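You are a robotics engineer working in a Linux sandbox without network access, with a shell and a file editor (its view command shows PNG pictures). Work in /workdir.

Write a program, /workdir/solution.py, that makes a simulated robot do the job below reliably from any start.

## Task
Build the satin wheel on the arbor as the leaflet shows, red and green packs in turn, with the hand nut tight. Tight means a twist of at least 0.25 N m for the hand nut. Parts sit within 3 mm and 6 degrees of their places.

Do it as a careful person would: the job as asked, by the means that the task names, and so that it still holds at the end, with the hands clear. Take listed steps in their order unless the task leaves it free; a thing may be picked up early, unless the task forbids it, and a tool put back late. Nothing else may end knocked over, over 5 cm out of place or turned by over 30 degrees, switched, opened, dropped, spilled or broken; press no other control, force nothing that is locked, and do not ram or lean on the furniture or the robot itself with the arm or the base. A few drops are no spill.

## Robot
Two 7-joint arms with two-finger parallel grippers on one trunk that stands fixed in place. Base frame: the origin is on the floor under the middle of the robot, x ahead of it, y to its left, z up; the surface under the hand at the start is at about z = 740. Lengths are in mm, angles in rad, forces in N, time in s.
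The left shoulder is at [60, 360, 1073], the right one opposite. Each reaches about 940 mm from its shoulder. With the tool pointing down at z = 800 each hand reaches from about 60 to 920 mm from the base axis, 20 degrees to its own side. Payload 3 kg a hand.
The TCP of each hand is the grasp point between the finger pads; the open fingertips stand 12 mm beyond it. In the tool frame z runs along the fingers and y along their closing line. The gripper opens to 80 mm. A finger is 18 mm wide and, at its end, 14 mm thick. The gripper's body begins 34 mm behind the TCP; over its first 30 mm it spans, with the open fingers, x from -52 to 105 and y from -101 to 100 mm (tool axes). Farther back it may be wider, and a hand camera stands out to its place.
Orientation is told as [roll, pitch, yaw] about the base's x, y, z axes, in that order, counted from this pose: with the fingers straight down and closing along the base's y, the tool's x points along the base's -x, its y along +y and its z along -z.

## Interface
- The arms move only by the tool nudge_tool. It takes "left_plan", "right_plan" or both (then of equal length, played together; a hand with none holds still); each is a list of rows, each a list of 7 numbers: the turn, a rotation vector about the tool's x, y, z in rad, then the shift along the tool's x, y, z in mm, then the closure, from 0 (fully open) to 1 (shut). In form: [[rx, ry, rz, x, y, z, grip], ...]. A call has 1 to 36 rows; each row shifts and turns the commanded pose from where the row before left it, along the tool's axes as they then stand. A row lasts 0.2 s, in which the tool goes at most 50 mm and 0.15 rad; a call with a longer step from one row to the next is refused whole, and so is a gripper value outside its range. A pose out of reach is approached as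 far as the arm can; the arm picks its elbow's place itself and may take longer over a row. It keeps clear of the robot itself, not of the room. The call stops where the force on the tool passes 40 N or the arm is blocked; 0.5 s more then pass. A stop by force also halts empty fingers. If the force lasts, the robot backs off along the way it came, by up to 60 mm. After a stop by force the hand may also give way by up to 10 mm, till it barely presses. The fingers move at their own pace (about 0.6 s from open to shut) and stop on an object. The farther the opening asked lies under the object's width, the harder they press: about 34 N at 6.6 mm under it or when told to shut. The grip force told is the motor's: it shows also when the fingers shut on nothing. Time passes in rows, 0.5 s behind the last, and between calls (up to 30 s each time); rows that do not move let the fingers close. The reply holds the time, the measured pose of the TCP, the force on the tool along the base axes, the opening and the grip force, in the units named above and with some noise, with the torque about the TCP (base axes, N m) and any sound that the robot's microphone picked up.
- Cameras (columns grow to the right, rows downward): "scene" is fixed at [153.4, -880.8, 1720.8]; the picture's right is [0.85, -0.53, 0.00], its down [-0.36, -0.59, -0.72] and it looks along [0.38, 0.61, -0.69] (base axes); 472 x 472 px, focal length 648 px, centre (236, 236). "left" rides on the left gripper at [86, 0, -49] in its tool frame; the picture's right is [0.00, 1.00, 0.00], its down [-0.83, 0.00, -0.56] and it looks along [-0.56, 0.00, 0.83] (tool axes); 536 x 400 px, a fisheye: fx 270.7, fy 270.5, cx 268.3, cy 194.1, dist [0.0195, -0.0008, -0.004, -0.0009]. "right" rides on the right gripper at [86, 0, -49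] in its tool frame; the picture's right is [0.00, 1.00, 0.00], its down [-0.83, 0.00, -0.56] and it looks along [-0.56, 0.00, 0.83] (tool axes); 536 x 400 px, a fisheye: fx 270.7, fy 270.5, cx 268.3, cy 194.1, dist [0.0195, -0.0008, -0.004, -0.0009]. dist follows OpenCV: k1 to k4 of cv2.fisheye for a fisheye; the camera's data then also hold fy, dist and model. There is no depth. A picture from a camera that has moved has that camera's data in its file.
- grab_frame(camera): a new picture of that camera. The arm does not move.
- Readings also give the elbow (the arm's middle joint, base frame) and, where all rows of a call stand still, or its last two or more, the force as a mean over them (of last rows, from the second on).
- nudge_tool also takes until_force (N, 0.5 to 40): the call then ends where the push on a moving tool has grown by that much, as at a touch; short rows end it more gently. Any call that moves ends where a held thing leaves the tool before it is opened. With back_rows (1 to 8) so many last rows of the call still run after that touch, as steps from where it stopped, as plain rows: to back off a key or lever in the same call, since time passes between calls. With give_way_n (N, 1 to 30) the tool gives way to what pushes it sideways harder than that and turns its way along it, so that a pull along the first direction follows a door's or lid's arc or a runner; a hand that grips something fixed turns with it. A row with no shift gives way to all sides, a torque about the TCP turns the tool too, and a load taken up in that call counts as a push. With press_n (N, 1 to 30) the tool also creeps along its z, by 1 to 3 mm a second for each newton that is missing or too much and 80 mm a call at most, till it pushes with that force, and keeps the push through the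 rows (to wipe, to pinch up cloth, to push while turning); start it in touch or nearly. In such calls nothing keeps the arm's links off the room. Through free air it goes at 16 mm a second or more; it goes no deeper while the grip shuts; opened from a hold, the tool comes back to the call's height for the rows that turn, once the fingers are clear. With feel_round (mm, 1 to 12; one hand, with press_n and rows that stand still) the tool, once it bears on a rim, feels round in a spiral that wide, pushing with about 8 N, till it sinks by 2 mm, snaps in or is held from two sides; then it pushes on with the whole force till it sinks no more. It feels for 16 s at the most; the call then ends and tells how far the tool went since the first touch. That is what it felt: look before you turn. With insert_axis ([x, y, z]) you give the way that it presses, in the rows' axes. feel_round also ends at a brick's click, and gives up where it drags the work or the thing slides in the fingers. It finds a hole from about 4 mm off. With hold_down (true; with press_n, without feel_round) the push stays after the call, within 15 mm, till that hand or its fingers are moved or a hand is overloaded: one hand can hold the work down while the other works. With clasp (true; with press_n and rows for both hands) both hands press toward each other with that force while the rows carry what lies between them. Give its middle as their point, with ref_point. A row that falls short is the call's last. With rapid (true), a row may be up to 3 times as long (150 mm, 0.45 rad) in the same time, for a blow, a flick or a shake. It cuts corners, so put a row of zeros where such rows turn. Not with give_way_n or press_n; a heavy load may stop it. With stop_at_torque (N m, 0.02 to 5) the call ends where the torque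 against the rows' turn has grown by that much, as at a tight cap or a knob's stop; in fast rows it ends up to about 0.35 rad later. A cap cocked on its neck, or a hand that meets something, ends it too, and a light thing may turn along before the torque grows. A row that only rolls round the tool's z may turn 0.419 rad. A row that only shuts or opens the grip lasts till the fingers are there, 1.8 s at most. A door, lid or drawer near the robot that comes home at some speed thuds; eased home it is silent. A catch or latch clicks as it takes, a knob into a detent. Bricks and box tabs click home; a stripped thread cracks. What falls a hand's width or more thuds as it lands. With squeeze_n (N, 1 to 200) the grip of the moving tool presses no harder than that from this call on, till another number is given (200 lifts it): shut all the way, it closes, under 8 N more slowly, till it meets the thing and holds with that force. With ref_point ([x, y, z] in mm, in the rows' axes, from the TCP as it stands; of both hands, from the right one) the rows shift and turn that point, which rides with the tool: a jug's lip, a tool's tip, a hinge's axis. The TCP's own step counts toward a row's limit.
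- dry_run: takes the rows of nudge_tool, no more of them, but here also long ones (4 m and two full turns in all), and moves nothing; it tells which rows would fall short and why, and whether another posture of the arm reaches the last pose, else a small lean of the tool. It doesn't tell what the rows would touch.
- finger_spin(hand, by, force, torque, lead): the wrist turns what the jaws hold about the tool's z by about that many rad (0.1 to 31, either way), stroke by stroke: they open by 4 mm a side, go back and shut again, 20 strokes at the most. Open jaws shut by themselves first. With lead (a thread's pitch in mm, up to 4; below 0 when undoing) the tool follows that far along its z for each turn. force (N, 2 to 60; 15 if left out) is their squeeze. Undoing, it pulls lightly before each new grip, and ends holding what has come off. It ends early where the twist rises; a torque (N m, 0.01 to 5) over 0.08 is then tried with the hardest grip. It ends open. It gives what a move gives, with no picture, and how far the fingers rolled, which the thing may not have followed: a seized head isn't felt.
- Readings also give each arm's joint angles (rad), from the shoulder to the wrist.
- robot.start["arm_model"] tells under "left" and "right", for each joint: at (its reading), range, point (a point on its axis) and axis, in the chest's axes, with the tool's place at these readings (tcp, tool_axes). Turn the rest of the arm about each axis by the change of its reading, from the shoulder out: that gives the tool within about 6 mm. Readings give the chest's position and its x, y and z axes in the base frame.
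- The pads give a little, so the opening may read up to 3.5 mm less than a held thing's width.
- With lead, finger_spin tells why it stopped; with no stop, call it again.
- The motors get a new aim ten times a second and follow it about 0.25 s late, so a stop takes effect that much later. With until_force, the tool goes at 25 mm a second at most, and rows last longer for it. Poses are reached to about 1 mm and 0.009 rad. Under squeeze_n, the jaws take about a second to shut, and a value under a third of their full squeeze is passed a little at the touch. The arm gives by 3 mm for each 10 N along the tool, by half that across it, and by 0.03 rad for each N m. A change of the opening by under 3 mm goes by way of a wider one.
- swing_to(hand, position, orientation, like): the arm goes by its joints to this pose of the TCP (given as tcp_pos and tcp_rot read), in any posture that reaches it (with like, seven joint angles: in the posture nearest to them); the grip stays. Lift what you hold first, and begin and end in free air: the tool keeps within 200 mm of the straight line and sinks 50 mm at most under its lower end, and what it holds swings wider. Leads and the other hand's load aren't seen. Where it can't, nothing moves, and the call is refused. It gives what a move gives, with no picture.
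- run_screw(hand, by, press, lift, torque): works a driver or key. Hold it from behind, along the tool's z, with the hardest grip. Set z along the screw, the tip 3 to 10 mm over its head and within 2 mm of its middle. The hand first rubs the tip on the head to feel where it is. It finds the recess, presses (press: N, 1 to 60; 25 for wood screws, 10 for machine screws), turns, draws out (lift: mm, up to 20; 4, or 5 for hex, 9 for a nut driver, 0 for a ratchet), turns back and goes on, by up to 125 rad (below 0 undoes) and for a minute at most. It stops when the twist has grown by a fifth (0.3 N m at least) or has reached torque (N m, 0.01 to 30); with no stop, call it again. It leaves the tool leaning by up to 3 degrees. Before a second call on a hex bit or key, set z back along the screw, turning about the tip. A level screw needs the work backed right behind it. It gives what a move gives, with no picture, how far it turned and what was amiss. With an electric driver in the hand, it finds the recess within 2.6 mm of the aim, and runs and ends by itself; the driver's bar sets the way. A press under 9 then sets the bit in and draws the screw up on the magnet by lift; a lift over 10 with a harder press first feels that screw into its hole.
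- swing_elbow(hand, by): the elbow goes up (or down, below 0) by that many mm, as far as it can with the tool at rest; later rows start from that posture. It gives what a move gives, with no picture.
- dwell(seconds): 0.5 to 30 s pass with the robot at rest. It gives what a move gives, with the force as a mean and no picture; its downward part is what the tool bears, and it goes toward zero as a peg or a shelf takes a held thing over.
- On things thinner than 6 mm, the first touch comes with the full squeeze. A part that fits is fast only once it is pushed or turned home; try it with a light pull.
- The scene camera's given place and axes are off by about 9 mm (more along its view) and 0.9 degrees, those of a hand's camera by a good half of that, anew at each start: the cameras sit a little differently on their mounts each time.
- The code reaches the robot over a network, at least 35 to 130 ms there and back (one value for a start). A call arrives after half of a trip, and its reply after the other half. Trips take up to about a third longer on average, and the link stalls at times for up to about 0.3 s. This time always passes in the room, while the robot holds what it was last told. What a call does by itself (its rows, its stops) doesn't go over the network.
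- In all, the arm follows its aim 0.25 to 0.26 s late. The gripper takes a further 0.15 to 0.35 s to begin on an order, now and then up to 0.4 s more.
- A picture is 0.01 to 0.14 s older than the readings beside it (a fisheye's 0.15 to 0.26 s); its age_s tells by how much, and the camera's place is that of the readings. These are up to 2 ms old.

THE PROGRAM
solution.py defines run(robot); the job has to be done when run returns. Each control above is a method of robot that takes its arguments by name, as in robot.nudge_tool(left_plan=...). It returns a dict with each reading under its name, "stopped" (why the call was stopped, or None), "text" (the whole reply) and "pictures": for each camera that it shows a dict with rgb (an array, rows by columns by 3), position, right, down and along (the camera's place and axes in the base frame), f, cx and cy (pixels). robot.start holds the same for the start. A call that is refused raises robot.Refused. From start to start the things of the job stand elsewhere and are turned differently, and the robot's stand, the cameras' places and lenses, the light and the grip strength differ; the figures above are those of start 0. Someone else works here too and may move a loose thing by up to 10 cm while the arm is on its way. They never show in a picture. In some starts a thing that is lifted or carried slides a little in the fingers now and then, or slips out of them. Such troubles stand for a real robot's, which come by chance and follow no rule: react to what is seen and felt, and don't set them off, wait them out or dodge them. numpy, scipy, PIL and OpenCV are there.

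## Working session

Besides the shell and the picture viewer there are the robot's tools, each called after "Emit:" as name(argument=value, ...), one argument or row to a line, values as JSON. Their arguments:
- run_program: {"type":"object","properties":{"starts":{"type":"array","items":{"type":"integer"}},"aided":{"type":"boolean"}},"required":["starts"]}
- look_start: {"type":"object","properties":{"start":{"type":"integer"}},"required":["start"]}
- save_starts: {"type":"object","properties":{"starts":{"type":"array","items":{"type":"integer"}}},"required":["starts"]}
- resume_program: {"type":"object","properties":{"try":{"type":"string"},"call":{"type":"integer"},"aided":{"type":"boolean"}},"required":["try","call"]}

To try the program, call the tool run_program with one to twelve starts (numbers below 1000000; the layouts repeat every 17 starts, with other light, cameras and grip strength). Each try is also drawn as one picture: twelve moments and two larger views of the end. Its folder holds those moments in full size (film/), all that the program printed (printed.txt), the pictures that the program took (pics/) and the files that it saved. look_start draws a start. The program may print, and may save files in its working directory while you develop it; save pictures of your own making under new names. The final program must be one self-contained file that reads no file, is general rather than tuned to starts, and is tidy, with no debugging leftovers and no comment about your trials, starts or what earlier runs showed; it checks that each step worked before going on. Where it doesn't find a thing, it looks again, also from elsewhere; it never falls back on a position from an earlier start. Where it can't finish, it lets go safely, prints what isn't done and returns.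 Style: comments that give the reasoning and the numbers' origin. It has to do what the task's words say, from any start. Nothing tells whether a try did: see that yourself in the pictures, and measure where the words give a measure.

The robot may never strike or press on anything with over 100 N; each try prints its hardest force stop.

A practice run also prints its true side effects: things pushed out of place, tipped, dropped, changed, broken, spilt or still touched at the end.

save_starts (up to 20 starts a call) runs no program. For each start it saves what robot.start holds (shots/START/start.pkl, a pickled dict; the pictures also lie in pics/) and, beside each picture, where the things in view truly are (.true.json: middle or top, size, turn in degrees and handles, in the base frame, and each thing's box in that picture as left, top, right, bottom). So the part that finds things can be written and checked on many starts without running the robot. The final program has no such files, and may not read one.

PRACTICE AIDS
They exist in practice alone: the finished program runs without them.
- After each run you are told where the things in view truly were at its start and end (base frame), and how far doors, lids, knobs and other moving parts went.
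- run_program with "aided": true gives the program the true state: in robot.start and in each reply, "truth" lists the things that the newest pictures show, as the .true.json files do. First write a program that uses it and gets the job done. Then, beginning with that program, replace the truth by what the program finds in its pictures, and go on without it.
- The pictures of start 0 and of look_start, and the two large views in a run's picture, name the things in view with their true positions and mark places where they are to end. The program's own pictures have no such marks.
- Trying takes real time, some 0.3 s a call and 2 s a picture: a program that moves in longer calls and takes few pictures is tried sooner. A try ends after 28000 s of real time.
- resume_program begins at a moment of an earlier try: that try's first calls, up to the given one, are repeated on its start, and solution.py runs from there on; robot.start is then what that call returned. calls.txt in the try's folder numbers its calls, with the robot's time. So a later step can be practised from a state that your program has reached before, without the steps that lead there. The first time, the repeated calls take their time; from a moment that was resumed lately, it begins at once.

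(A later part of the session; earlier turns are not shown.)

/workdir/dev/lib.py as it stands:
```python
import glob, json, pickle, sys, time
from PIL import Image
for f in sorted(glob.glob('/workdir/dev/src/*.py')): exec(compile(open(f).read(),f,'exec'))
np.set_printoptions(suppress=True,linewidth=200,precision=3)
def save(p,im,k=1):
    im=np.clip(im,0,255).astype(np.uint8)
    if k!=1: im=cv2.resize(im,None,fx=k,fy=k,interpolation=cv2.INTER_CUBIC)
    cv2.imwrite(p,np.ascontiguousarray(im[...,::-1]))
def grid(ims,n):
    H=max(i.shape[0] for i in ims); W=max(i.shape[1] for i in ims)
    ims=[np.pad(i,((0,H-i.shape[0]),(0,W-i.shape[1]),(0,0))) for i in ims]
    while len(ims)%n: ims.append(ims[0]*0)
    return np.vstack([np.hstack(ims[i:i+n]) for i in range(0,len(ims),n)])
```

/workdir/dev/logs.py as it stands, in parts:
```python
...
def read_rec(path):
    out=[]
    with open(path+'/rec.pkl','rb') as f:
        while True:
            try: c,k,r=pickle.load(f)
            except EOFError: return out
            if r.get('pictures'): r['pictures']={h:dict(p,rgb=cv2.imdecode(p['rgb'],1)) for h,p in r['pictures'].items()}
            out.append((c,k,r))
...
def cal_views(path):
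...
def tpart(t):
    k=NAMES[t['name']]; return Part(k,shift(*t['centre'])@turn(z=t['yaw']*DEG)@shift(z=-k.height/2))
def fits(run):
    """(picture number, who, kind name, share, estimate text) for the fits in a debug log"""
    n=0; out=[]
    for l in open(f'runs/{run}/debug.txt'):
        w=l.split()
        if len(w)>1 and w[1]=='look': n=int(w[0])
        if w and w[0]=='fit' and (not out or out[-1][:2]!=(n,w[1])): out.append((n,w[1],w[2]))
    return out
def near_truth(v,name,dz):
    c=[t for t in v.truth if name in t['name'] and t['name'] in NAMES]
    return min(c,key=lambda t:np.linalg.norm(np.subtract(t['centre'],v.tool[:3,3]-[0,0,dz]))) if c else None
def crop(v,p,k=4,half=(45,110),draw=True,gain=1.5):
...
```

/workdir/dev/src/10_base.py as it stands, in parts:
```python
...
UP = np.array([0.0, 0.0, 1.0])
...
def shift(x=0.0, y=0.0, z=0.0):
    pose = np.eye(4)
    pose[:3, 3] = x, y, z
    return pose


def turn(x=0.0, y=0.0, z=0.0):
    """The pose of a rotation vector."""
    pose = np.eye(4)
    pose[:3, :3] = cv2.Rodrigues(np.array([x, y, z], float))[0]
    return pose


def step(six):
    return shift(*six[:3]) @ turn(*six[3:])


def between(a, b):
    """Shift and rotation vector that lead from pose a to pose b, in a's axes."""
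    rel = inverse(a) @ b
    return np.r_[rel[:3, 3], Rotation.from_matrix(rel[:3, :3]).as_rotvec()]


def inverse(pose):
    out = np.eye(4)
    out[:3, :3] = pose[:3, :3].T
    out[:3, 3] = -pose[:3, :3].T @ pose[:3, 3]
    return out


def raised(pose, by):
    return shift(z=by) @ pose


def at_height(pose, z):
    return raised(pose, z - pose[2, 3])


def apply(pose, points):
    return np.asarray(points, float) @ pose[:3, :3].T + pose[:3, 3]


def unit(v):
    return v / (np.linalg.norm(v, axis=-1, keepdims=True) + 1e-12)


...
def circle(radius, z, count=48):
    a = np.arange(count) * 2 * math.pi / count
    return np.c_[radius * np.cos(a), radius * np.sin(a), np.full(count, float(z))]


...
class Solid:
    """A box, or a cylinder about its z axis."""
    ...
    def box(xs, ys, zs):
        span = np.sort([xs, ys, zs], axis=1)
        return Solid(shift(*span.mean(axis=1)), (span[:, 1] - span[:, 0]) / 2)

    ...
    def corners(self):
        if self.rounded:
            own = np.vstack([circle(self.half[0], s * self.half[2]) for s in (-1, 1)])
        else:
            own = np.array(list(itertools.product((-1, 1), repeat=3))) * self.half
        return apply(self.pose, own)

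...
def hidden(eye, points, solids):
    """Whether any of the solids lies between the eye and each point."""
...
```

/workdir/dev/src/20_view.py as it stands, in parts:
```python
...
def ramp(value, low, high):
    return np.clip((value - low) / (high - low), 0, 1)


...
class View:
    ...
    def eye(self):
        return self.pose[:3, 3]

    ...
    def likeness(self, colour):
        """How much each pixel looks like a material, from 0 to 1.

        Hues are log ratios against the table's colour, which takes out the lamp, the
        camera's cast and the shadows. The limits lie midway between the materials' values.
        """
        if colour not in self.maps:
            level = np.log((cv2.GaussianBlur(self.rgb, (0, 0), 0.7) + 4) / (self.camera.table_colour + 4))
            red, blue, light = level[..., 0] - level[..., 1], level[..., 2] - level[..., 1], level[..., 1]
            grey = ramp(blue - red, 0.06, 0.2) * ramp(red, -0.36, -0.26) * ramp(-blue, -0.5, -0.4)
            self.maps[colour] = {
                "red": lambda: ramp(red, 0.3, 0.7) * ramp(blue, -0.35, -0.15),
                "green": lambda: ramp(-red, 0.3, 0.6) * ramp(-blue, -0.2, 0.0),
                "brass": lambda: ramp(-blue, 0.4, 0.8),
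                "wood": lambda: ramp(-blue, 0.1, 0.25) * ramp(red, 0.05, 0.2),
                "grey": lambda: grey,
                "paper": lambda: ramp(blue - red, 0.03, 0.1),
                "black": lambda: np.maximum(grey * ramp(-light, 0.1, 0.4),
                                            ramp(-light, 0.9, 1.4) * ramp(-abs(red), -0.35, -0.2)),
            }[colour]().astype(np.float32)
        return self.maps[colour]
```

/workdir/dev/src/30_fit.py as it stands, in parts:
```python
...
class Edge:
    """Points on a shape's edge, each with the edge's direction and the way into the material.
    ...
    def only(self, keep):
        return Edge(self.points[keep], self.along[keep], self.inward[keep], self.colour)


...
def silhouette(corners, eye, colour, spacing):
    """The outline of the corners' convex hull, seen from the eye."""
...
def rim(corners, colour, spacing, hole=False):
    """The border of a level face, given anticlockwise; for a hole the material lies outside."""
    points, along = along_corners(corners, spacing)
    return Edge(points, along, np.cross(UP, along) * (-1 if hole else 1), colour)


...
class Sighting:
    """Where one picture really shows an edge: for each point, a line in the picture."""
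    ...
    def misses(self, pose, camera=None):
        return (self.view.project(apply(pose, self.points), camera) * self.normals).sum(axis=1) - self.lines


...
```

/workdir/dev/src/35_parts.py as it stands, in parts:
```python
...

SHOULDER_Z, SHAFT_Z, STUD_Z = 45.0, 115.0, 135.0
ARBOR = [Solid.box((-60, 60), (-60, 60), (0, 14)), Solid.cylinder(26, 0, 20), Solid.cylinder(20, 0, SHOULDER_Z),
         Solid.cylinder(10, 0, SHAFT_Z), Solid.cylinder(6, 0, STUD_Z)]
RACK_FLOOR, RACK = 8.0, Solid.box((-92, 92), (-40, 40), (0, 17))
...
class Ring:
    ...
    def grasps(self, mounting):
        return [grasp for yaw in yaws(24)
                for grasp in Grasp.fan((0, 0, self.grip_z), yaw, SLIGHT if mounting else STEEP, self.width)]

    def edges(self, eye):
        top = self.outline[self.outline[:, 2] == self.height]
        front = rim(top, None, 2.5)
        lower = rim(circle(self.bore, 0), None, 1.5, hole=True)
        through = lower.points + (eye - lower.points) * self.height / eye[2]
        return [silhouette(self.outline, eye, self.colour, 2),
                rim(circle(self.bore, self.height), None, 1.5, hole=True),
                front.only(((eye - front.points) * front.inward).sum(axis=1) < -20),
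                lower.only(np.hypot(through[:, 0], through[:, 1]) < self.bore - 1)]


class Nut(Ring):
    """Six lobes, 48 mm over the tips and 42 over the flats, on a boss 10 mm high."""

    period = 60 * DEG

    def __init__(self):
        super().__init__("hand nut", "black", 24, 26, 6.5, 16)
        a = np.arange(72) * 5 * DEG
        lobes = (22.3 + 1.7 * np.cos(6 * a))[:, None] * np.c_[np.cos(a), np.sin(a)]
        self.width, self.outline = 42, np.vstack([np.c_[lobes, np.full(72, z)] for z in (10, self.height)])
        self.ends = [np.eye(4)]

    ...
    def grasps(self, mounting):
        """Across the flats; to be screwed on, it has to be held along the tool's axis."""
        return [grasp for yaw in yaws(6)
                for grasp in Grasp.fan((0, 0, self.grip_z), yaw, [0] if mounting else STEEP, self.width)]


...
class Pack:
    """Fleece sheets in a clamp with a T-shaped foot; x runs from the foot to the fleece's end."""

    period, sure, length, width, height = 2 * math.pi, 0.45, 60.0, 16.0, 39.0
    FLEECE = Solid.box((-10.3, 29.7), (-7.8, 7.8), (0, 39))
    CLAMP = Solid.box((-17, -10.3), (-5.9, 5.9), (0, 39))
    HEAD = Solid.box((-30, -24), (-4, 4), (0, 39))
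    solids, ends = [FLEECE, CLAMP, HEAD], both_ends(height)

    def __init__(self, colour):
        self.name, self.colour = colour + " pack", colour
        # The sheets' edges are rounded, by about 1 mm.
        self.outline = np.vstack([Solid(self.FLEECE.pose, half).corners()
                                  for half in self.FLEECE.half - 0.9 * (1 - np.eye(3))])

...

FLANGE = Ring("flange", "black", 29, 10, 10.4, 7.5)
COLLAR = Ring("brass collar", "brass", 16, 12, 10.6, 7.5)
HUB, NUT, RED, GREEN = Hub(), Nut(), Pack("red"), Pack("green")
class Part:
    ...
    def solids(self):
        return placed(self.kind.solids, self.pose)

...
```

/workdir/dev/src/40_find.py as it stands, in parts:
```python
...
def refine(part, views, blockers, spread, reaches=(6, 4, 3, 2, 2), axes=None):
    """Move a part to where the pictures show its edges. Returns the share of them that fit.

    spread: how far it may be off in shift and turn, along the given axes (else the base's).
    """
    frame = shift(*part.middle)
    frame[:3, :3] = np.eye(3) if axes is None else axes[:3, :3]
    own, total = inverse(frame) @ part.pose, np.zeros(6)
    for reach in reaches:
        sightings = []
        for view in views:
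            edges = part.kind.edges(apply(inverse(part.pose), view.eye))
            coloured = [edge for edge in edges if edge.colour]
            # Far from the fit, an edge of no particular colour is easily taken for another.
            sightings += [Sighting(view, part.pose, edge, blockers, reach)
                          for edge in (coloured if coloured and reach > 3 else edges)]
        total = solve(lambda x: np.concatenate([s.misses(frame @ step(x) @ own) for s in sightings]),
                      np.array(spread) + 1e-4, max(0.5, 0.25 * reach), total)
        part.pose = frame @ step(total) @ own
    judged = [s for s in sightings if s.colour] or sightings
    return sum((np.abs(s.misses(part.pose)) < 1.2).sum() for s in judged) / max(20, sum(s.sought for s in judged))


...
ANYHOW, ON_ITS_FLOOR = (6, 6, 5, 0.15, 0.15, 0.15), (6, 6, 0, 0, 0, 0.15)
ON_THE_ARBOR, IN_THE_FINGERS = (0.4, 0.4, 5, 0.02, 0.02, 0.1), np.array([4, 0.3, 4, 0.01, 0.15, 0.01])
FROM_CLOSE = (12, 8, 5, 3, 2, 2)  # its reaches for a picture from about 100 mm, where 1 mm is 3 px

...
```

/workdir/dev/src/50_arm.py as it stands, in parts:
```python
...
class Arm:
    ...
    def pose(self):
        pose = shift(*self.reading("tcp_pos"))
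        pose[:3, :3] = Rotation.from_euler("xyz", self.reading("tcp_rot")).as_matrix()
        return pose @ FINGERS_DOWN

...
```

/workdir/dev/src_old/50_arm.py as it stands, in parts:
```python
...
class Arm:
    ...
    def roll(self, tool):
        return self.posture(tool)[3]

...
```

```bash
cd /workdir; cat > dev/t19.py <<'E'
exec(open('dev/logs.py').read())
ims=[]
for run,ns in (('010_start5',(142,244,373)),('010_start10',(151,))):
    V,arms,P,out=cal_views('runs/'+run); B={v.n:v for v in V}
    for n in ns:
        v=B[n]; t=near_truth(v,'pack',10); print(t)
        p=tpart(t); ims+=[crop(v,p,draw=False,half=(45,120)),crop(v,p,half=(45,120))][:2 if n in(244,151) else 1]
save('viz/a.png',grid(ims,6))
E
python3 dev/t19.py; sed -n 596,603p runs/010_start5/debug.txt | cut -c1-200
```

```text
{'name': 'red fleece pack', 'centre': [669.0, -18.0, 867.0], 'size': [60.0, 16.0, 39.0], 'yaw': -90.0, 'tilt': 0, 'foot_top_z': [848.0, 887.0]}
{'name': 'green fleece pack', 'centre': [637.0, -4.0, 868.0], 'size': [60.0, 16.0, 39.0], 'yaw': -135.0, 'tilt': 1, 'foot_top_z': [848.0, 888.0]}
{'name': 'green fleece pack', 'centre': [636.0, -3.0, 866.0], 'size': [60.0, 16.0, 39.0], 'yaw': -134.0, 'tilt': 0, 'foot_top_z': [847.0, 886.0]}
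{'name': 'red fleece pack', 'centre': [667.0, -18.0, 865.0], 'size': [60.0, 16.0, 39.0], 'yaw': -90.0, 'tilt': 1, 'foot_top_z': [845.0, 885.0]}
543 nudge l 874.0 15 [493.0, -255.8, 834.7] [-0.004, -0.002, -1.23] F [-0.2, 0.6, 0.1] w 32.4  ["left joints allow a turn about the tool's z of: [3.84, -2.094]"]
544 look left
   fit take green pack 0.45 moved [ 0.1  0.5 -0.   0.  -0.   0.3] [ 494.4 -250.9  759.5] yaw -70.0 lean 0.0 ERR [-0.6  0.1 -0.5] dyaw 0.0 tilt 0
545 nudge l 877.3 13 [497.5, -256.6, 773.2] [0.0, 0.004, -1.225] F [0.9, 0.3, 0.0] w 32.4 {'until_force': 10} ["left joints allow a turn about the tool's z of: [3.665, -2.094]"]
546 nudge l 878.5 1 [497.5, -256.5, 773.2] [0.0, 0.002, -1.216] F [-1.1, -0.4, 1.4] w 15.7  ["left joints allow a turn about the tool's z of: [3.665, -2.094]"]
547 nudge l 879.9 4 [496.8, -255.9, 803.8] [0.0, 0.004, -1.225] F [0.8, -1.0, 0.3] w 0.0  ["left joints allow a turn about the tool's z of: [3.665, -2.094]"]
SETBACK the green pack is not held as it should be ['_tk', 'take', 'go', 'play', 'check_grip']
548 nudge l 880.6 1 [496.6, -256.1, 803.9] [0.0, 0.004, -1.225] F [0.4, 0.1, -0.3] w 0.0  ["left joints allow a turn about the tool's z of: [3.665, -2.094]", 'stopped in row 1 (left hand): the held th
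```

View /workdir/viz/a.png

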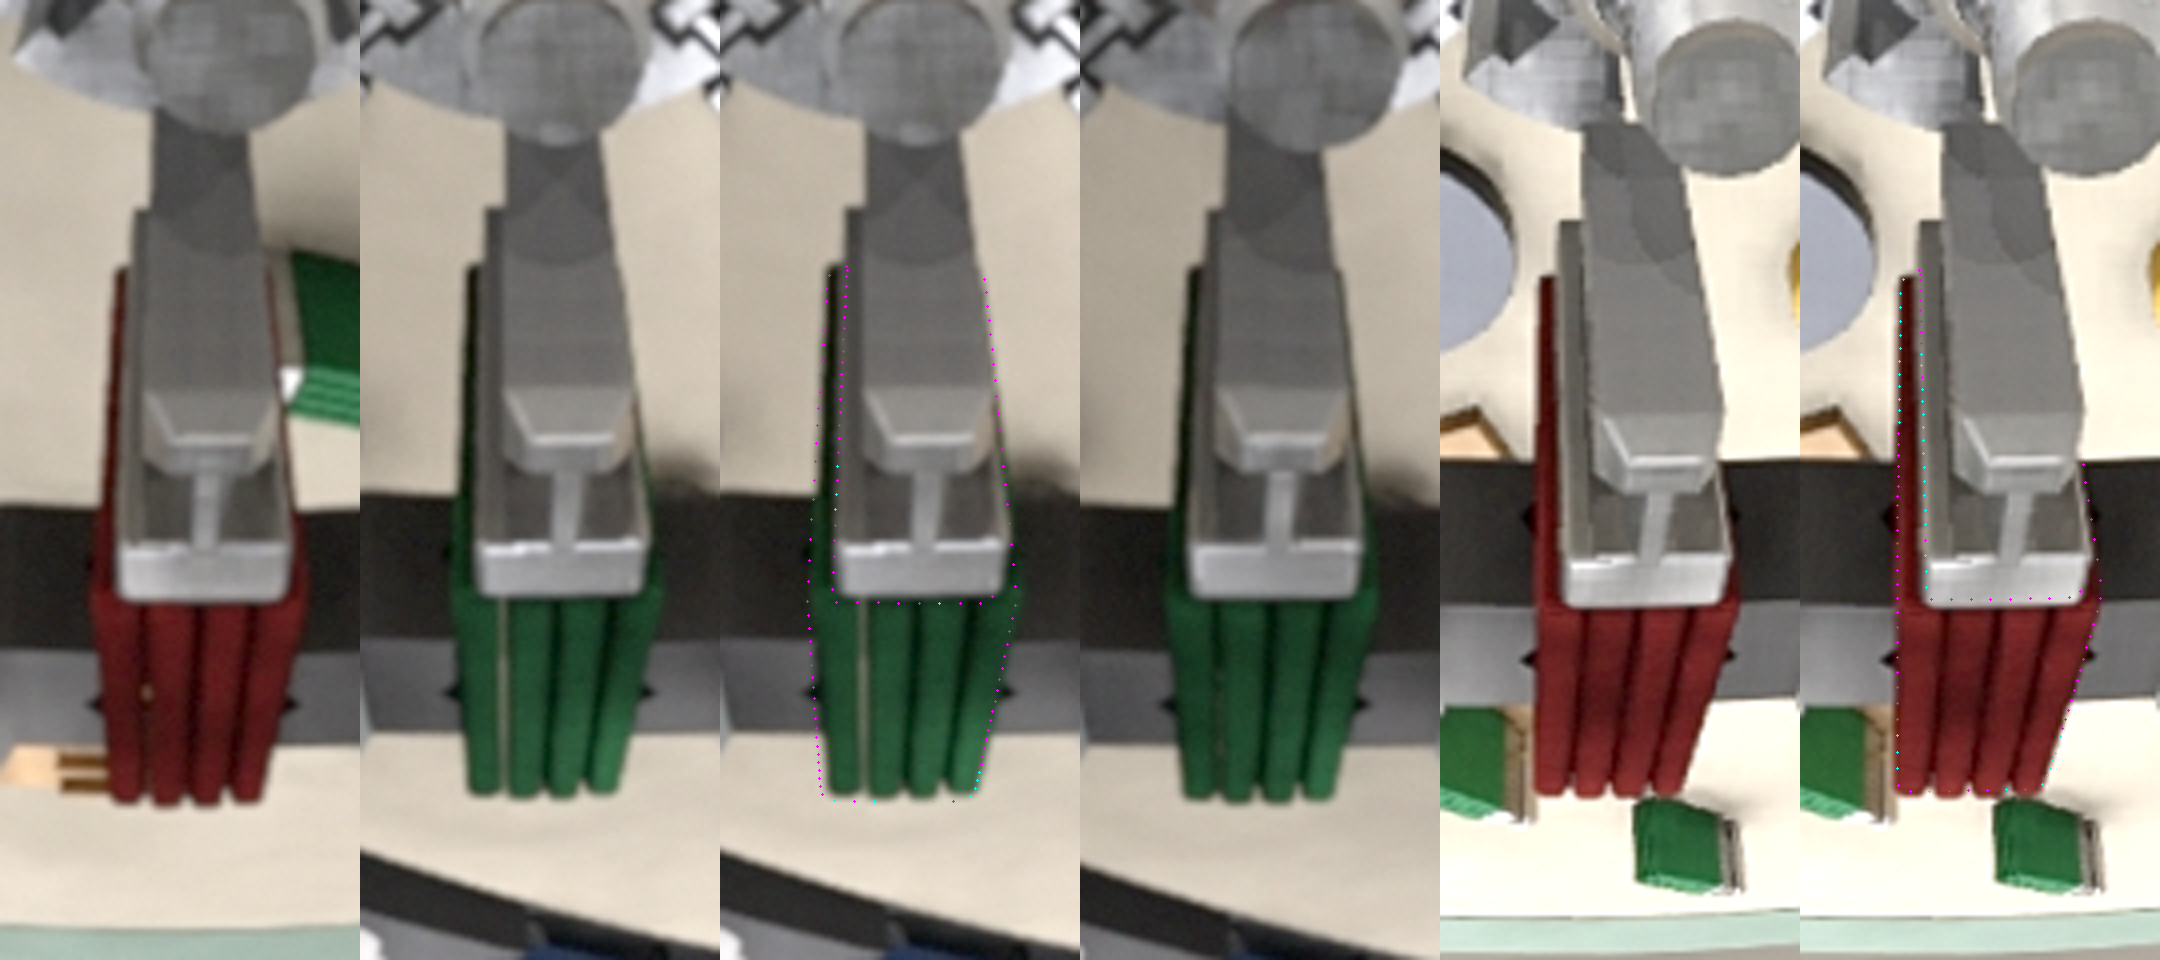

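```bash
cd /workdir; cat > dev/t20.py <<'E'
exec(open('dev/logs.py').read())
import re
# collect close views of packs with their best known poses
def est(run):
    out={}; n=0
    for l in open(f'runs/{run}/debug.txt'):
        w=l.split()
        if len(w)>1 and w[1]=='look': n=int(w[0])
    return out
def samples():
    S=[]
    for run in ('010_start5','010_start10'):
        V,arms,P,out=cal_views('runs/'+run); B={v.n:v for v in V}; L=read_rec('runs/'+run)
        F=[f for f in fits(run) if f[2] in('red','green')]
        for i,(n,who,name) in enumerate(F):
            if who!='take': continue
            v=B[n]; t=near_truth(v,'pack',75)
            if t['tilt']: continue
            p=tpart(t); p.pose=at_height(p.pose,min((740,748),key=lambda z:abs(z-p.pose[2,3]))); S.append(dict(run=run,n=n,who='hover',v=v,p=p,hand=v.hand))
            if i+1<len(F) and F[i+1][1]=='check_load' and F[i+1][0]-n<10:
                a=arms[v.hand]; a.link.readings=L[n+1][2]; before=a.pose
                S.append(dict(run=run,n=F[i+1][0],who='hand',v=B[F[i+1][0]],hover=S[-1],before=before,hand=v.hand))
    return S
def held(s):
    g=inverse(s['hover']['p'].pose)@s['before']; g0=RED.grasps(True)[2].pose
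    e=between(g0,g)*[1,0,1,0,1,0]
    return Part(s['hover']['p'].kind,s['v'].tool@inverse(g0@step(e)))
if __name__=='__main__':
    S=samples(); ims=[]
    for s in S:
        if s['who']=='hover': r=refine(s['p'],[s['v']],[],ON_ITS_FLOOR,FROM_CLOSE)
        else: s['p']=held(s)
    print([(s['run'][-2:],s['n'],s['who'],s['hand'][0]) for s in S])
    for s in [s for s in S if s['who']=='hover'][::3][:6]: ims.append(crop(s['v'],s['p'],k=6,half=(30,65),draw=False))
    save('viz/a.png',grid(ims,6))
E
python3 dev/t20.py
```

```text
[('t5', 136, 'hover', 'l'), ('t5', 142, 'hand', 'l'), ('t5', 155, 'hover', 'l'), ('t5', 161, 'hand', 'l'), ('t5', 174, 'hover', 'r'), ('t5', 180, 'hand', 'r'), ('t5', 194, 'hover', 'l'), ('t5', 201, 'hand', 'l'), ('t5', 217, 'hover', 'r'), ('t5', 223, 'hand', 'r'), ('t5', 238, 'hover', 'l'), ('t5', 244, 'hand', 'l'), ('t5', 286, 'hover', 'l'), ('t5', 367, 'hover', 'l'), ('t5', 373, 'hand', 'l'), ('t5', 415, 'hover', 'l'), ('t5', 421, 'hand', 'l'), ('t5', 505, 'hover', 'l'), ('t5', 544, 'hover', 'l'), ('t5', 628, 'hover', 'l'), ('t5', 634, 'hand', 'l'), ('10', 145, 'hover', 'l'), ('10', 151, 'hand', 'l'), ('10', 162, 'hover', 'l'), ('10', 168, 'hand', 'l'), ('10', 274, 'hover', 'l'), ('10', 280, 'hand', 'l'), ('10', 294, 'hover', 'l'), ('10', 300, 'hand', 'l')]
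```

View /workdir/viz/a.png

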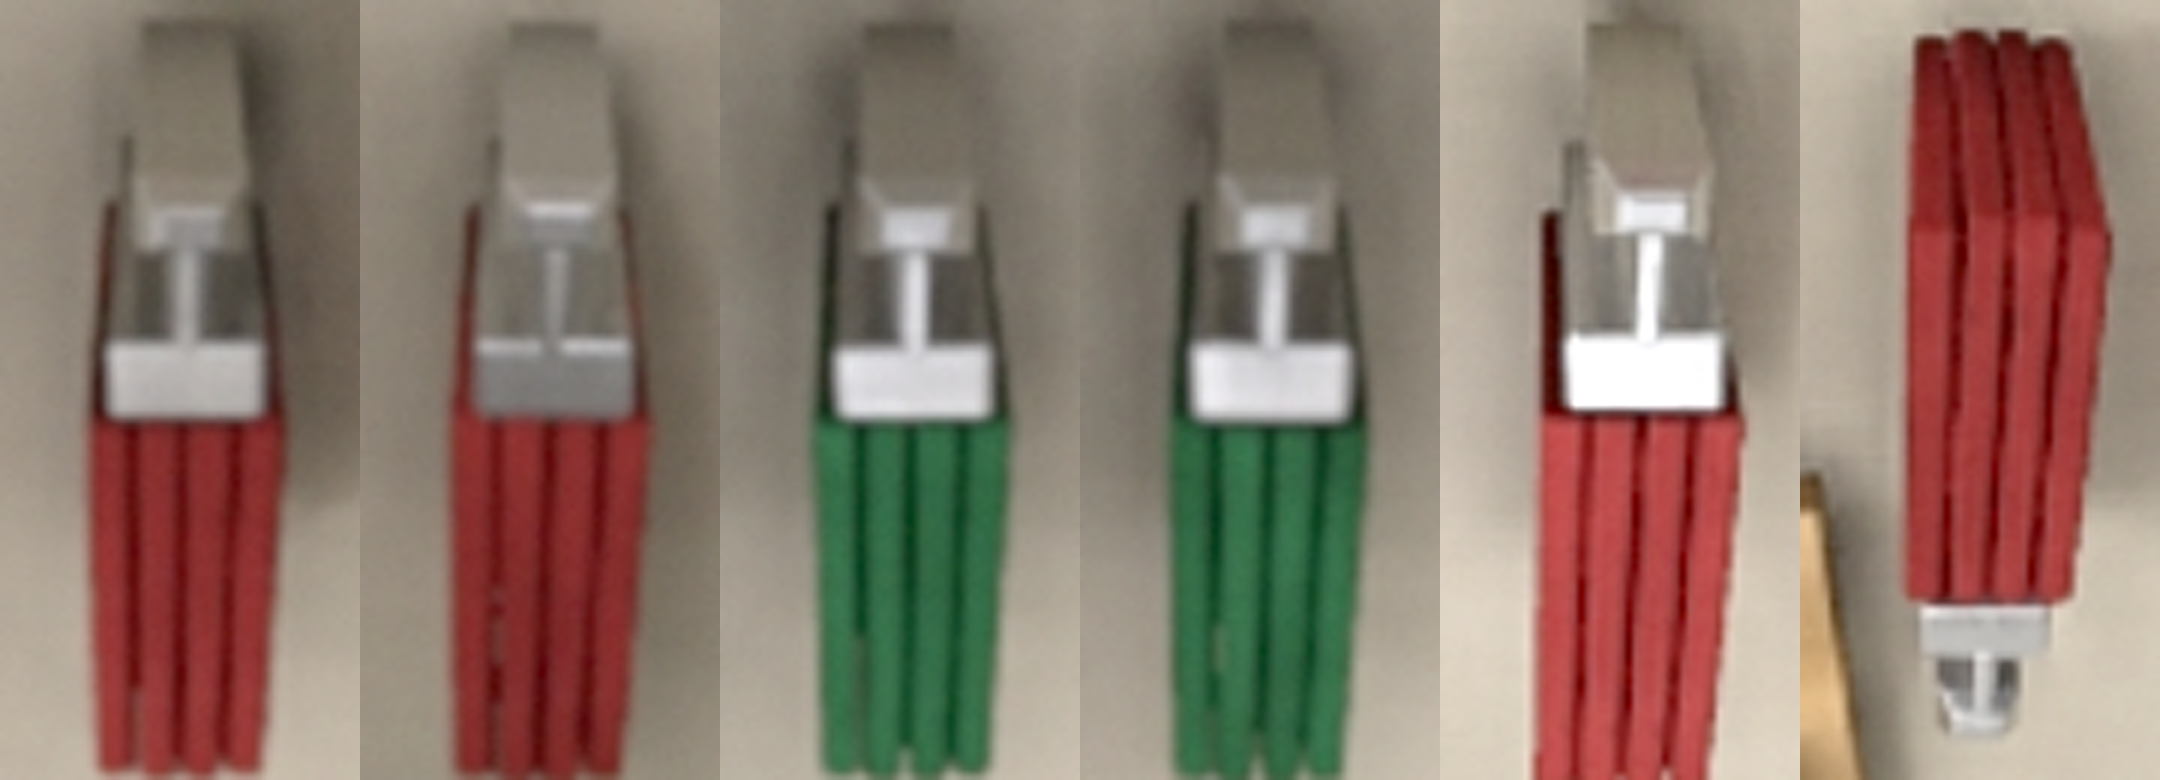

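```bash
cd /workdir; cat > dev/t21.py <<'E'
__name__='x'; exec(open('dev/t20.py').read())
def seg(a,b,inward,colour=None,sp=0.7):
    a,b=np.array(a,float),np.array(b,float); n=max(2,int(np.linalg.norm(b-a)/sp)); pts=a+np.linspace(0,1,n)[:,None]*(b-a)
    return Edge(pts,np.tile(unit(b-a),(n,1)),np.tile(np.array(inward,float),(n,1)),colour)
def segs(c):
    E={}
    E['seam top x=-10.4']=seg((-10.4,-4.5,39),(-10.4,4.5,39),(1,0,0),c)
    E['clamp front x=-17']=seg((-17,2,39),(-17,5,39),(1,0,0)); E['clamp front2']=seg((-17,-2,39),(-17,-5,39),(1,0,0))
    E['end x=29.3']=seg((29.3,-6,38.6),(29.3,6,38.6),(-1,0,0),c)
    E['head top front x=-28.5']=seg((-28.5,-2,39),(-28.5,2,39),(1,0,0))
    E['head shoulder z=36']=seg((-30,-3,36),(-30,3,36),(0,0,-1))
    E['head foot z=3']=seg((-30,-3,3),(-30,3,3),(0,0,1))
    for s in(-1,1):
        E[f'clamp top side{s}']=seg((-16,5.9*s,39),(-11.5,5.9*s,39),(0,-s,0))
        E[f'head side{s}']=seg((-30,4*s,5),(-30,4*s,30),(0,-s,0))
        E[f'fleece top near{s}']=seg((-8,7.6*s,38.4),(10,7.6*s,38.4),(0,-s,0),c)
        E[f'fleece top far{s}']=seg((10,7.6*s,38.4),(27,7.6*s,38.4),(0,-s,0),c)
        E[f'fleece upright{s}']=seg((-9.8,7.6*s,3),(-9.8,7.6*s,35),(0,-s,0),c)
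    return E
S=samples(); R={}
for s in S:
    if s['who']=='hover':
        refine(s['p'],[s['v']],[],ON_ITS_FLOOR,FROM_CLOSE)
        if inverse(s['p'].pose)[:3]@np.r_[s['v'].eye,1]@[1,0,0]>0: continue
    else:
        if s['n']==300: continue
        s['p']=held(s)
    p,v=s['p'],s['v']
    for k,e in segs(p.kind.colour).items():
        g=Sighting(v,p.pose,e,[],3)
        if len(g.points)<0.4*max(1,g.sought): continue
        m0=g.misses(p.pose); m1=g.misses(p.pose@shift(*(-e.inward[0]*0.1)))
        R.setdefault((s['who'],k),[]).append(np.median(-m0/(m1-m0)*0.1))
for k in sorted(R,key=lambda k:(k[1],k[0])): print(k,len(R[k]),'outward mm med %.2f sd %.2f'%(np.median(R[k]),np.std(R[k])),np.round(R[k],1) if k[0]=='hand' else '')
E
python3 dev/t21.py
```

```text
('hand', 'clamp front x=-17') 12 outward mm med -0.05 sd 0.50 [-0.  -0.1  0.6 -0.4  0.9  0.  -0.3 -1.  -0.4 -0.8  0.2  0.1]
('hover', 'clamp front x=-17') 15 outward mm med 0.11 sd 0.24 
('hand', 'clamp front2') 12 outward mm med -0.28 sd 0.55 [-0.2 -0.1  0.3 -0.5  1.  -0.3 -1.  -1.1 -0.5 -0.8 -0.  -0.1]
('hover', 'clamp front2') 15 outward mm med -0.15 sd 0.24 
('hand', 'clamp top side-1') 3 outward mm med -0.07 sd 0.08 [-0.1  0.1 -0.1]
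('hover', 'clamp top side-1') 15 outward mm med -0.02 sd 0.10 
('hover', 'clamp top side1') 15 outward mm med -0.13 sd 0.17 
('hand', 'end x=29.3') 12 outward mm med 1.90 sd 0.73 [1.9 1.5 1.1 2.7 0.3 1.4 2.2 3.  1.9 2.6 1.9 2.4]
('hover', 'end x=29.3') 15 outward mm med 0.69 sd 0.19 
('hand', 'fleece top far-1') 12 outward mm med 0.03 sd 0.20 [ 0.1  0.5 -0.  -0.1 -0.1 -0.2 -0.   0.2 -0.   0.2  0.1  0.3]
('hover', 'fleece top far-1') 15 outward mm med 0.21 sd 0.16 
('hand', 'fleece top far1') 11 outward mm med 0.36 sd 0.11 [0.4 0.6 0.1 0.3 0.4 0.4 0.2 0.3 0.3 0.4 0.5]
('hover', 'fleece top far1') 15 outward mm med 0.20 sd 0.05 
('hover', 'fleece top near-1') 15 outward mm med 0.25 sd 0.31 
('hover', 'fleece top near1') 15 outward mm med 0.24 sd 0.05 
('hand', 'fleece upright-1') 6 outward mm med 0.24 sd 0.33 [ 0.  -0.2  0.   0.5  0.7  0.5]
('hover', 'fleece upright-1') 4 outward mm med 0.40 sd 0.38 
('hand', 'fleece upright1') 2 outward mm med 0.29 sd 0.09 [0.2 0.4]
('hover', 'fleece upright1') 1 outward mm med 0.08 sd 0.00 
('hand', 'head foot z=3') 12 outward mm med 0.11 sd 0.83 [ 0.4  1.7 -1.   0.3 -0.3 -0.7  1.3  0.4 -0.7 -0.9 -0.1  0.5]
('hover', 'head foot z=3') 15 outward mm med -0.58 sd 0.35 
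('hand', 'head shoulder z=36') 9 outward mm med 0.59 sd 0.50 [ 1.   1.   1.   0.5  0.6  0.2 -0.5  1.   0.4]
('hover', 'head shoulder z=36') 14 outward mm med 1.54 sd 0.50 
('hand', 'head side-1') 12 outward mm med -0.05 sd 0.34 [-0.  -0.2 -0.1 -0.  -0.2  0.1 -0.1 -0.5 -0.2  0.7  0.5  0.5]
('hover', 'head side-1') 15 outward mm med 0.20 sd 0.17 
('hand', 'head side1') 12 outward mm med 0.06 sd 0.24 [ 0.1  0.2  0.1  0.1  0.4 -0.   0.1  0.6  0.1 -0.2 -0.3  0.1]
('hover', 'head side1') 15 outward mm med 0.03 sd 0.10 
('hand', 'head top front x=-28.5') 12 outward mm med -0.39 sd 0.39 [-0.3 -0.5  0.1 -0.4 -0.9 -0.2 -0.7 -0.9 -0.4 -1.1 -0.1  0.2]
('hover', 'head top front x=-28.5') 15 outward mm med -0.11 sd 0.28 
('hand', 'seam top x=-10.4') 12 outward mm med -0.65 sd 0.44 [-0.7 -0.7 -0.4 -0.9  0.  -0.4 -1.1 -1.3 -0.6 -1.4 -0.2  0. ]
('hover', 'seam top x=-10.4') 15 outward mm med 0.07 sd 0.02 
```

```bash
cd /workdir; cat > dev/t22.py <<'E'
exec(open('dev/logs.py').read())
ims=[]
for run in ('010_start5','010_start10'):
    V,arms,P,out=cal_views('runs/'+run); B={v.n:v for v in V}
    F=[f for f in fits(run) if f[2] in('flange',)]; print(F)
    for n,who,name in F[1:3]:
        v=B[n]
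        if who=='check_load':
            t=near_truth(v,'flange',3); p=tpart(t); print(refine(p,[v],[],ANYHOW))
        else: p=Part(FLANGE,raised(P,45))
        ims+=[crop(v,p,k=3,half=(110,110))]
save('viz/a.png',grid(ims,2))
E
python3 dev/t22.py
```

```text
[(65, 'take', 'flange'), (71, 'check_load', 'flange'), (80, 'find_on_arbor', 'flange'), (116, 'find_on_arbor', 'flange')]
0.7808219178082192
[(65, 'take', 'flange'), (71, 'check_load', 'flange'), (82, 'find_on_arbor', 'flange'), (118, 'find_on_arbor', 'flange')]
0.9041095890410958
```

View /workdir/viz/a.png

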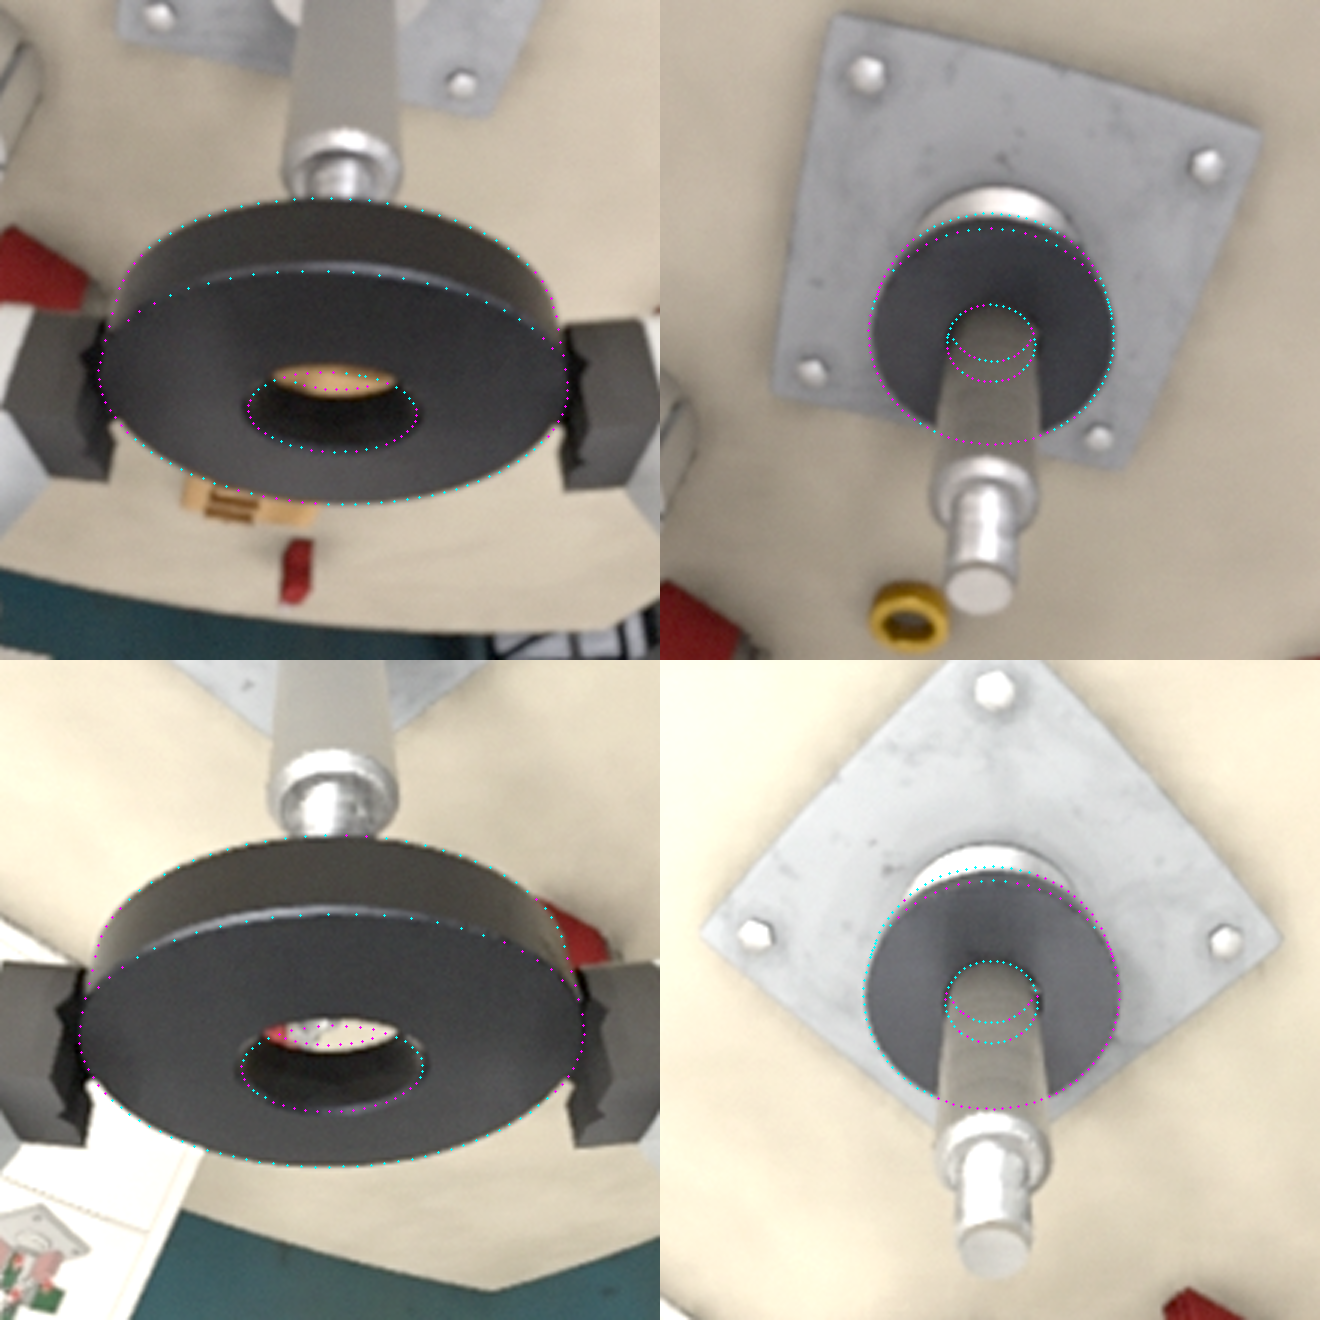

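```bash
cd /workdir; cp -r dev/src dev/src_v2; python3 - <<'E'
import re
def sub(f,a,b):
    p='dev/src/'+f; s=open(p).read(); assert s.count(a)==1,(f,a,s.count(a)); open(p,'w').write(s.replace(a,b))
sub('20_view.py','''np.maximum(grey * ramp(-light, 0.1, 0.4),
''','''np.maximum(grey * np.interp(-light, (0.1, 0.35, 0.8), (0, 0.6, 1)),
''')
sub('35_parts.py','''        lower = rim(circle(self.bore, 0), None, 1.5, hole=True)
        through = lower.points + (eye - lower.points) * self.height / eye[2]
        return [silhouette(self.outline, eye, self.colour, 2),
                rim(circle(self.bore, self.height), None, 1.5, hole=True),
''','''        lower, upper = (rim(circle(self.bore, z), None, 1.5, hole=True) for z in (CHAMFER, self.height - CHAMFER))
        through = lower.points + (eye - lower.points) * self.height / eye[2]
        return [silhouette(self.outline, eye, self.colour, 2), upper,
''')
sub('35_parts.py','''SHOULDER_Z, SHAFT_Z, STUD_Z = 45.0, 115.0, 135.0
''','''SHOULDER_Z, SHAFT_Z, STUD_Z = 45.0, 115.0, 135.0
CHAMFER = 0.6  # at both ends of a bore
''')
s=open('dev/src/35_parts.py').read()
a=s.index('    def edges(self, eye):\n        seam'); b=s.index('FLANGE = Ring')
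s=s[:a]+'''    def edges(self, eye):
        # Seen from the foot's side, too little of the fleece shows beside the clamp to tell its colour.
        fleece = silhouette(self.outline, eye, self.colour, 2)
        fleece = fleece.only(~hidden(eye, fleece.points, [Solid(self.CLAMP.pose, (3, 8, 19)), self.HEAD]))
        edges = [fleece]
        near = np.linalg.norm(eye) < 200  # only then are the foot's edges some pixels apart
        for axis, side in itertools.product((1, 2), (-1, 1)):
            if side * (eye - self.CLAMP.middle)[axis] > self.CLAMP.half[axis] + 15:
                way = np.roll(UP, axis + 1) * side
                face = self.CLAMP.pose @ shift(*way * self.CLAMP.half) @ turn(x=math.atan2(-way[1], way[2]))
                x, y = self.CLAMP.half[[0, 3 - axis]]
                border = rim(np.array([(x, -y, 0), (x, y, 0), (-x, y, 0), (-x, -y, 0)]), None, 0.7 if axis == 2 else 2)
                border = Edge(apply(face, border.points), *(v @ face[:3, :3].T for v in (border.along, border.inward)))
                seam = border.only(border.inward[:, 0] < -0.5)
                edges += [Edge(seam.points, seam.along, -seam.inward, self.colour)] + near * [border]
        if near:
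            head = silhouette(self.HEAD.corners(), eye, None, 1.2)
            edges.append(head.only((head.points[:, 2] < 35) & ~hidden(eye, head.points, self.solids[:2])))
        return edges


'''+s[b:]
open('dev/src/35_parts.py','w').write(s)
sub('35_parts.py','''Solid.box((-10.3, 29.7), (-7.8, 7.8), (0, 39))''','''Solid.box((-10.3, 30), (-7.8, 7.8), (0, 39))''')
sub('35_parts.py','''    HEAD = Solid.box((-30, -24), (-4, 4), (0, 39))''','''    HEAD = Solid.box((-30, -24), (-4, 4), (3.2, 35.8))  # without its tapered ends''')
sub('35_parts.py','''rounded, by about 1 mm.''','''rounded.''')
sub('35_parts.py','''self.FLEECE.half - 0.9 * (1 - np.eye(3))''','''self.FLEECE.half - 0.6 * (1 - np.eye(3))''')
sub('40_find.py','''    own, total = inverse(frame) @ part.pose, np.zeros(6)
''','''    own, total = inverse(frame) @ part.pose, np.zeros(6)
    # The shapes are true to about 0.25 mm, which from close by is no longer lost in a pixel.
    slack = 0.75 + 0.25 * max(view.camera.focal[0] / np.linalg.norm(view.eye - part.middle) for view in views)
''')
sub('40_find.py','''Sighting(view, part.pose, edge, blockers, reach)
                          for edge in (coloured''','''Sighting(view, part.pose, edge, blockers, reach * slack)
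                          for edge in (coloured''')
sub('40_find.py','''max(0.5, 0.25 * reach), total)''','''0.25 * reach * slack, total)''')
sub('40_find.py','''    return sum((np.abs(s.misses(part.pose)) < 1.2).sum() for s in judged) / max(20, sum(s.sought for s in judged))''','''    fitting = sum((np.abs(s.misses(part.pose)) < 1.2 * slack).sum() for s in judged)
    return fitting / max(20, sum(s.sought for s in judged))''')
sub('40_find.py','''FROM_CLOSE = (12, 8, 5, 3, 2, 2)  # its reaches for a picture from about 100 mm, where 1 mm is 3 px''','''FROM_CLOSE = (9, 6, 4, 3, 2, 2)  # its reaches for a picture from about 100 mm, where 1 mm is 3 px''')
E
cat > dev/t23.py <<'E'
__name__='x'; exec(open('dev/t20.py').read())
S=samples(); ims=[]
for s in S:
    v=s['v']
    if s['who']=='hover':
        r=refine(s['p'],[v],[],ON_ITS_FLOOR,FROM_CLOSE); q=Part(s['p'].kind,s['p'].pose); r2=refine(q,[v],[],ANYHOW,FROM_CLOSE)
        w=Part(q.kind,raised(s['p'].pose,8)); w.pose=shift(*((v.eye-w.middle)*[1,1,0]*8/(v.eye-w.middle)[2]))@w.pose; r3=refine(w,[v],[],ON_ITS_FLOOR,FROM_CLOSE)
        print(s['n'],'hover %.2f free %.2f'%(r,r2),(between(s['p'].pose,q.pose)*[1,1,1,57,57,57]).round(1),'8 up %.2f'%r3)
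    else:
        s['p']=p=held(s); o=[]
        r=refine(Part(p.kind,p.pose),[v],ARB0 if 0 else [],IN_THE_FINGERS/10,(3,2),v.tool)
        for d in((0,0,0),(0,4,0),(0,-4,0),(0,0,.15),(0,0,-.15),(3,0,0)):
            q=Part(p.kind,v.tool@shift(d[0],0,d[1])@turn(y=d[2])@inverse(v.tool)@p.pose); r0=refine(Part(q.kind,q.pose),[v],[],IN_THE_FINGERS/10,(3,2),v.tool); r2=refine(q,[v],[],IN_THE_FINGERS,FROM_CLOSE,v.tool)
            e=between(p.pose@shift(-27),q.pose@shift(-27)); o.append('%.2f>%.2f(%.1f %.1f %.1f)'%(r0,r2,e[0],e[2],e[4]*57))
        print('   ',s['n'],'hand',' '.join(o))
        if s['n'] in(142,244,373,151): ims.append(crop(v,p,half=(45,130)))
save('viz/a.png',grid(ims+[crop(s['v'],s['p'],half=(45,130)) for s in S[:5:4]],6))
E
python3 dev/t23.py
```

```text
Traceback (most recent call last):
  File "/workdir/dev/t23.py", line 6, in <module>
    r=refine(s['p'],[v],[],ON_ITS_FLOOR,FROM_CLOSE); q=Part(s['p'].kind,s['p'].pose); r2=refine(q,[v],[],ANYHOW,FROM_CLOSE)
  File "/workdir/dev/src/40_find.py", line 114, in refine
    edges = part.kind.edges(apply(inverse(part.pose), view.eye))
  File "/workdir/dev/src/35_parts.py", line 165, in edges
    edges += [Edge(seam.points, seam.along, -seam.inward, self.colour)] + near * [border]
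                                                                          ~~~~~^~~~~~~~~~
TypeError: can't multiply sequence by non-int of type 'numpy.bool'
```

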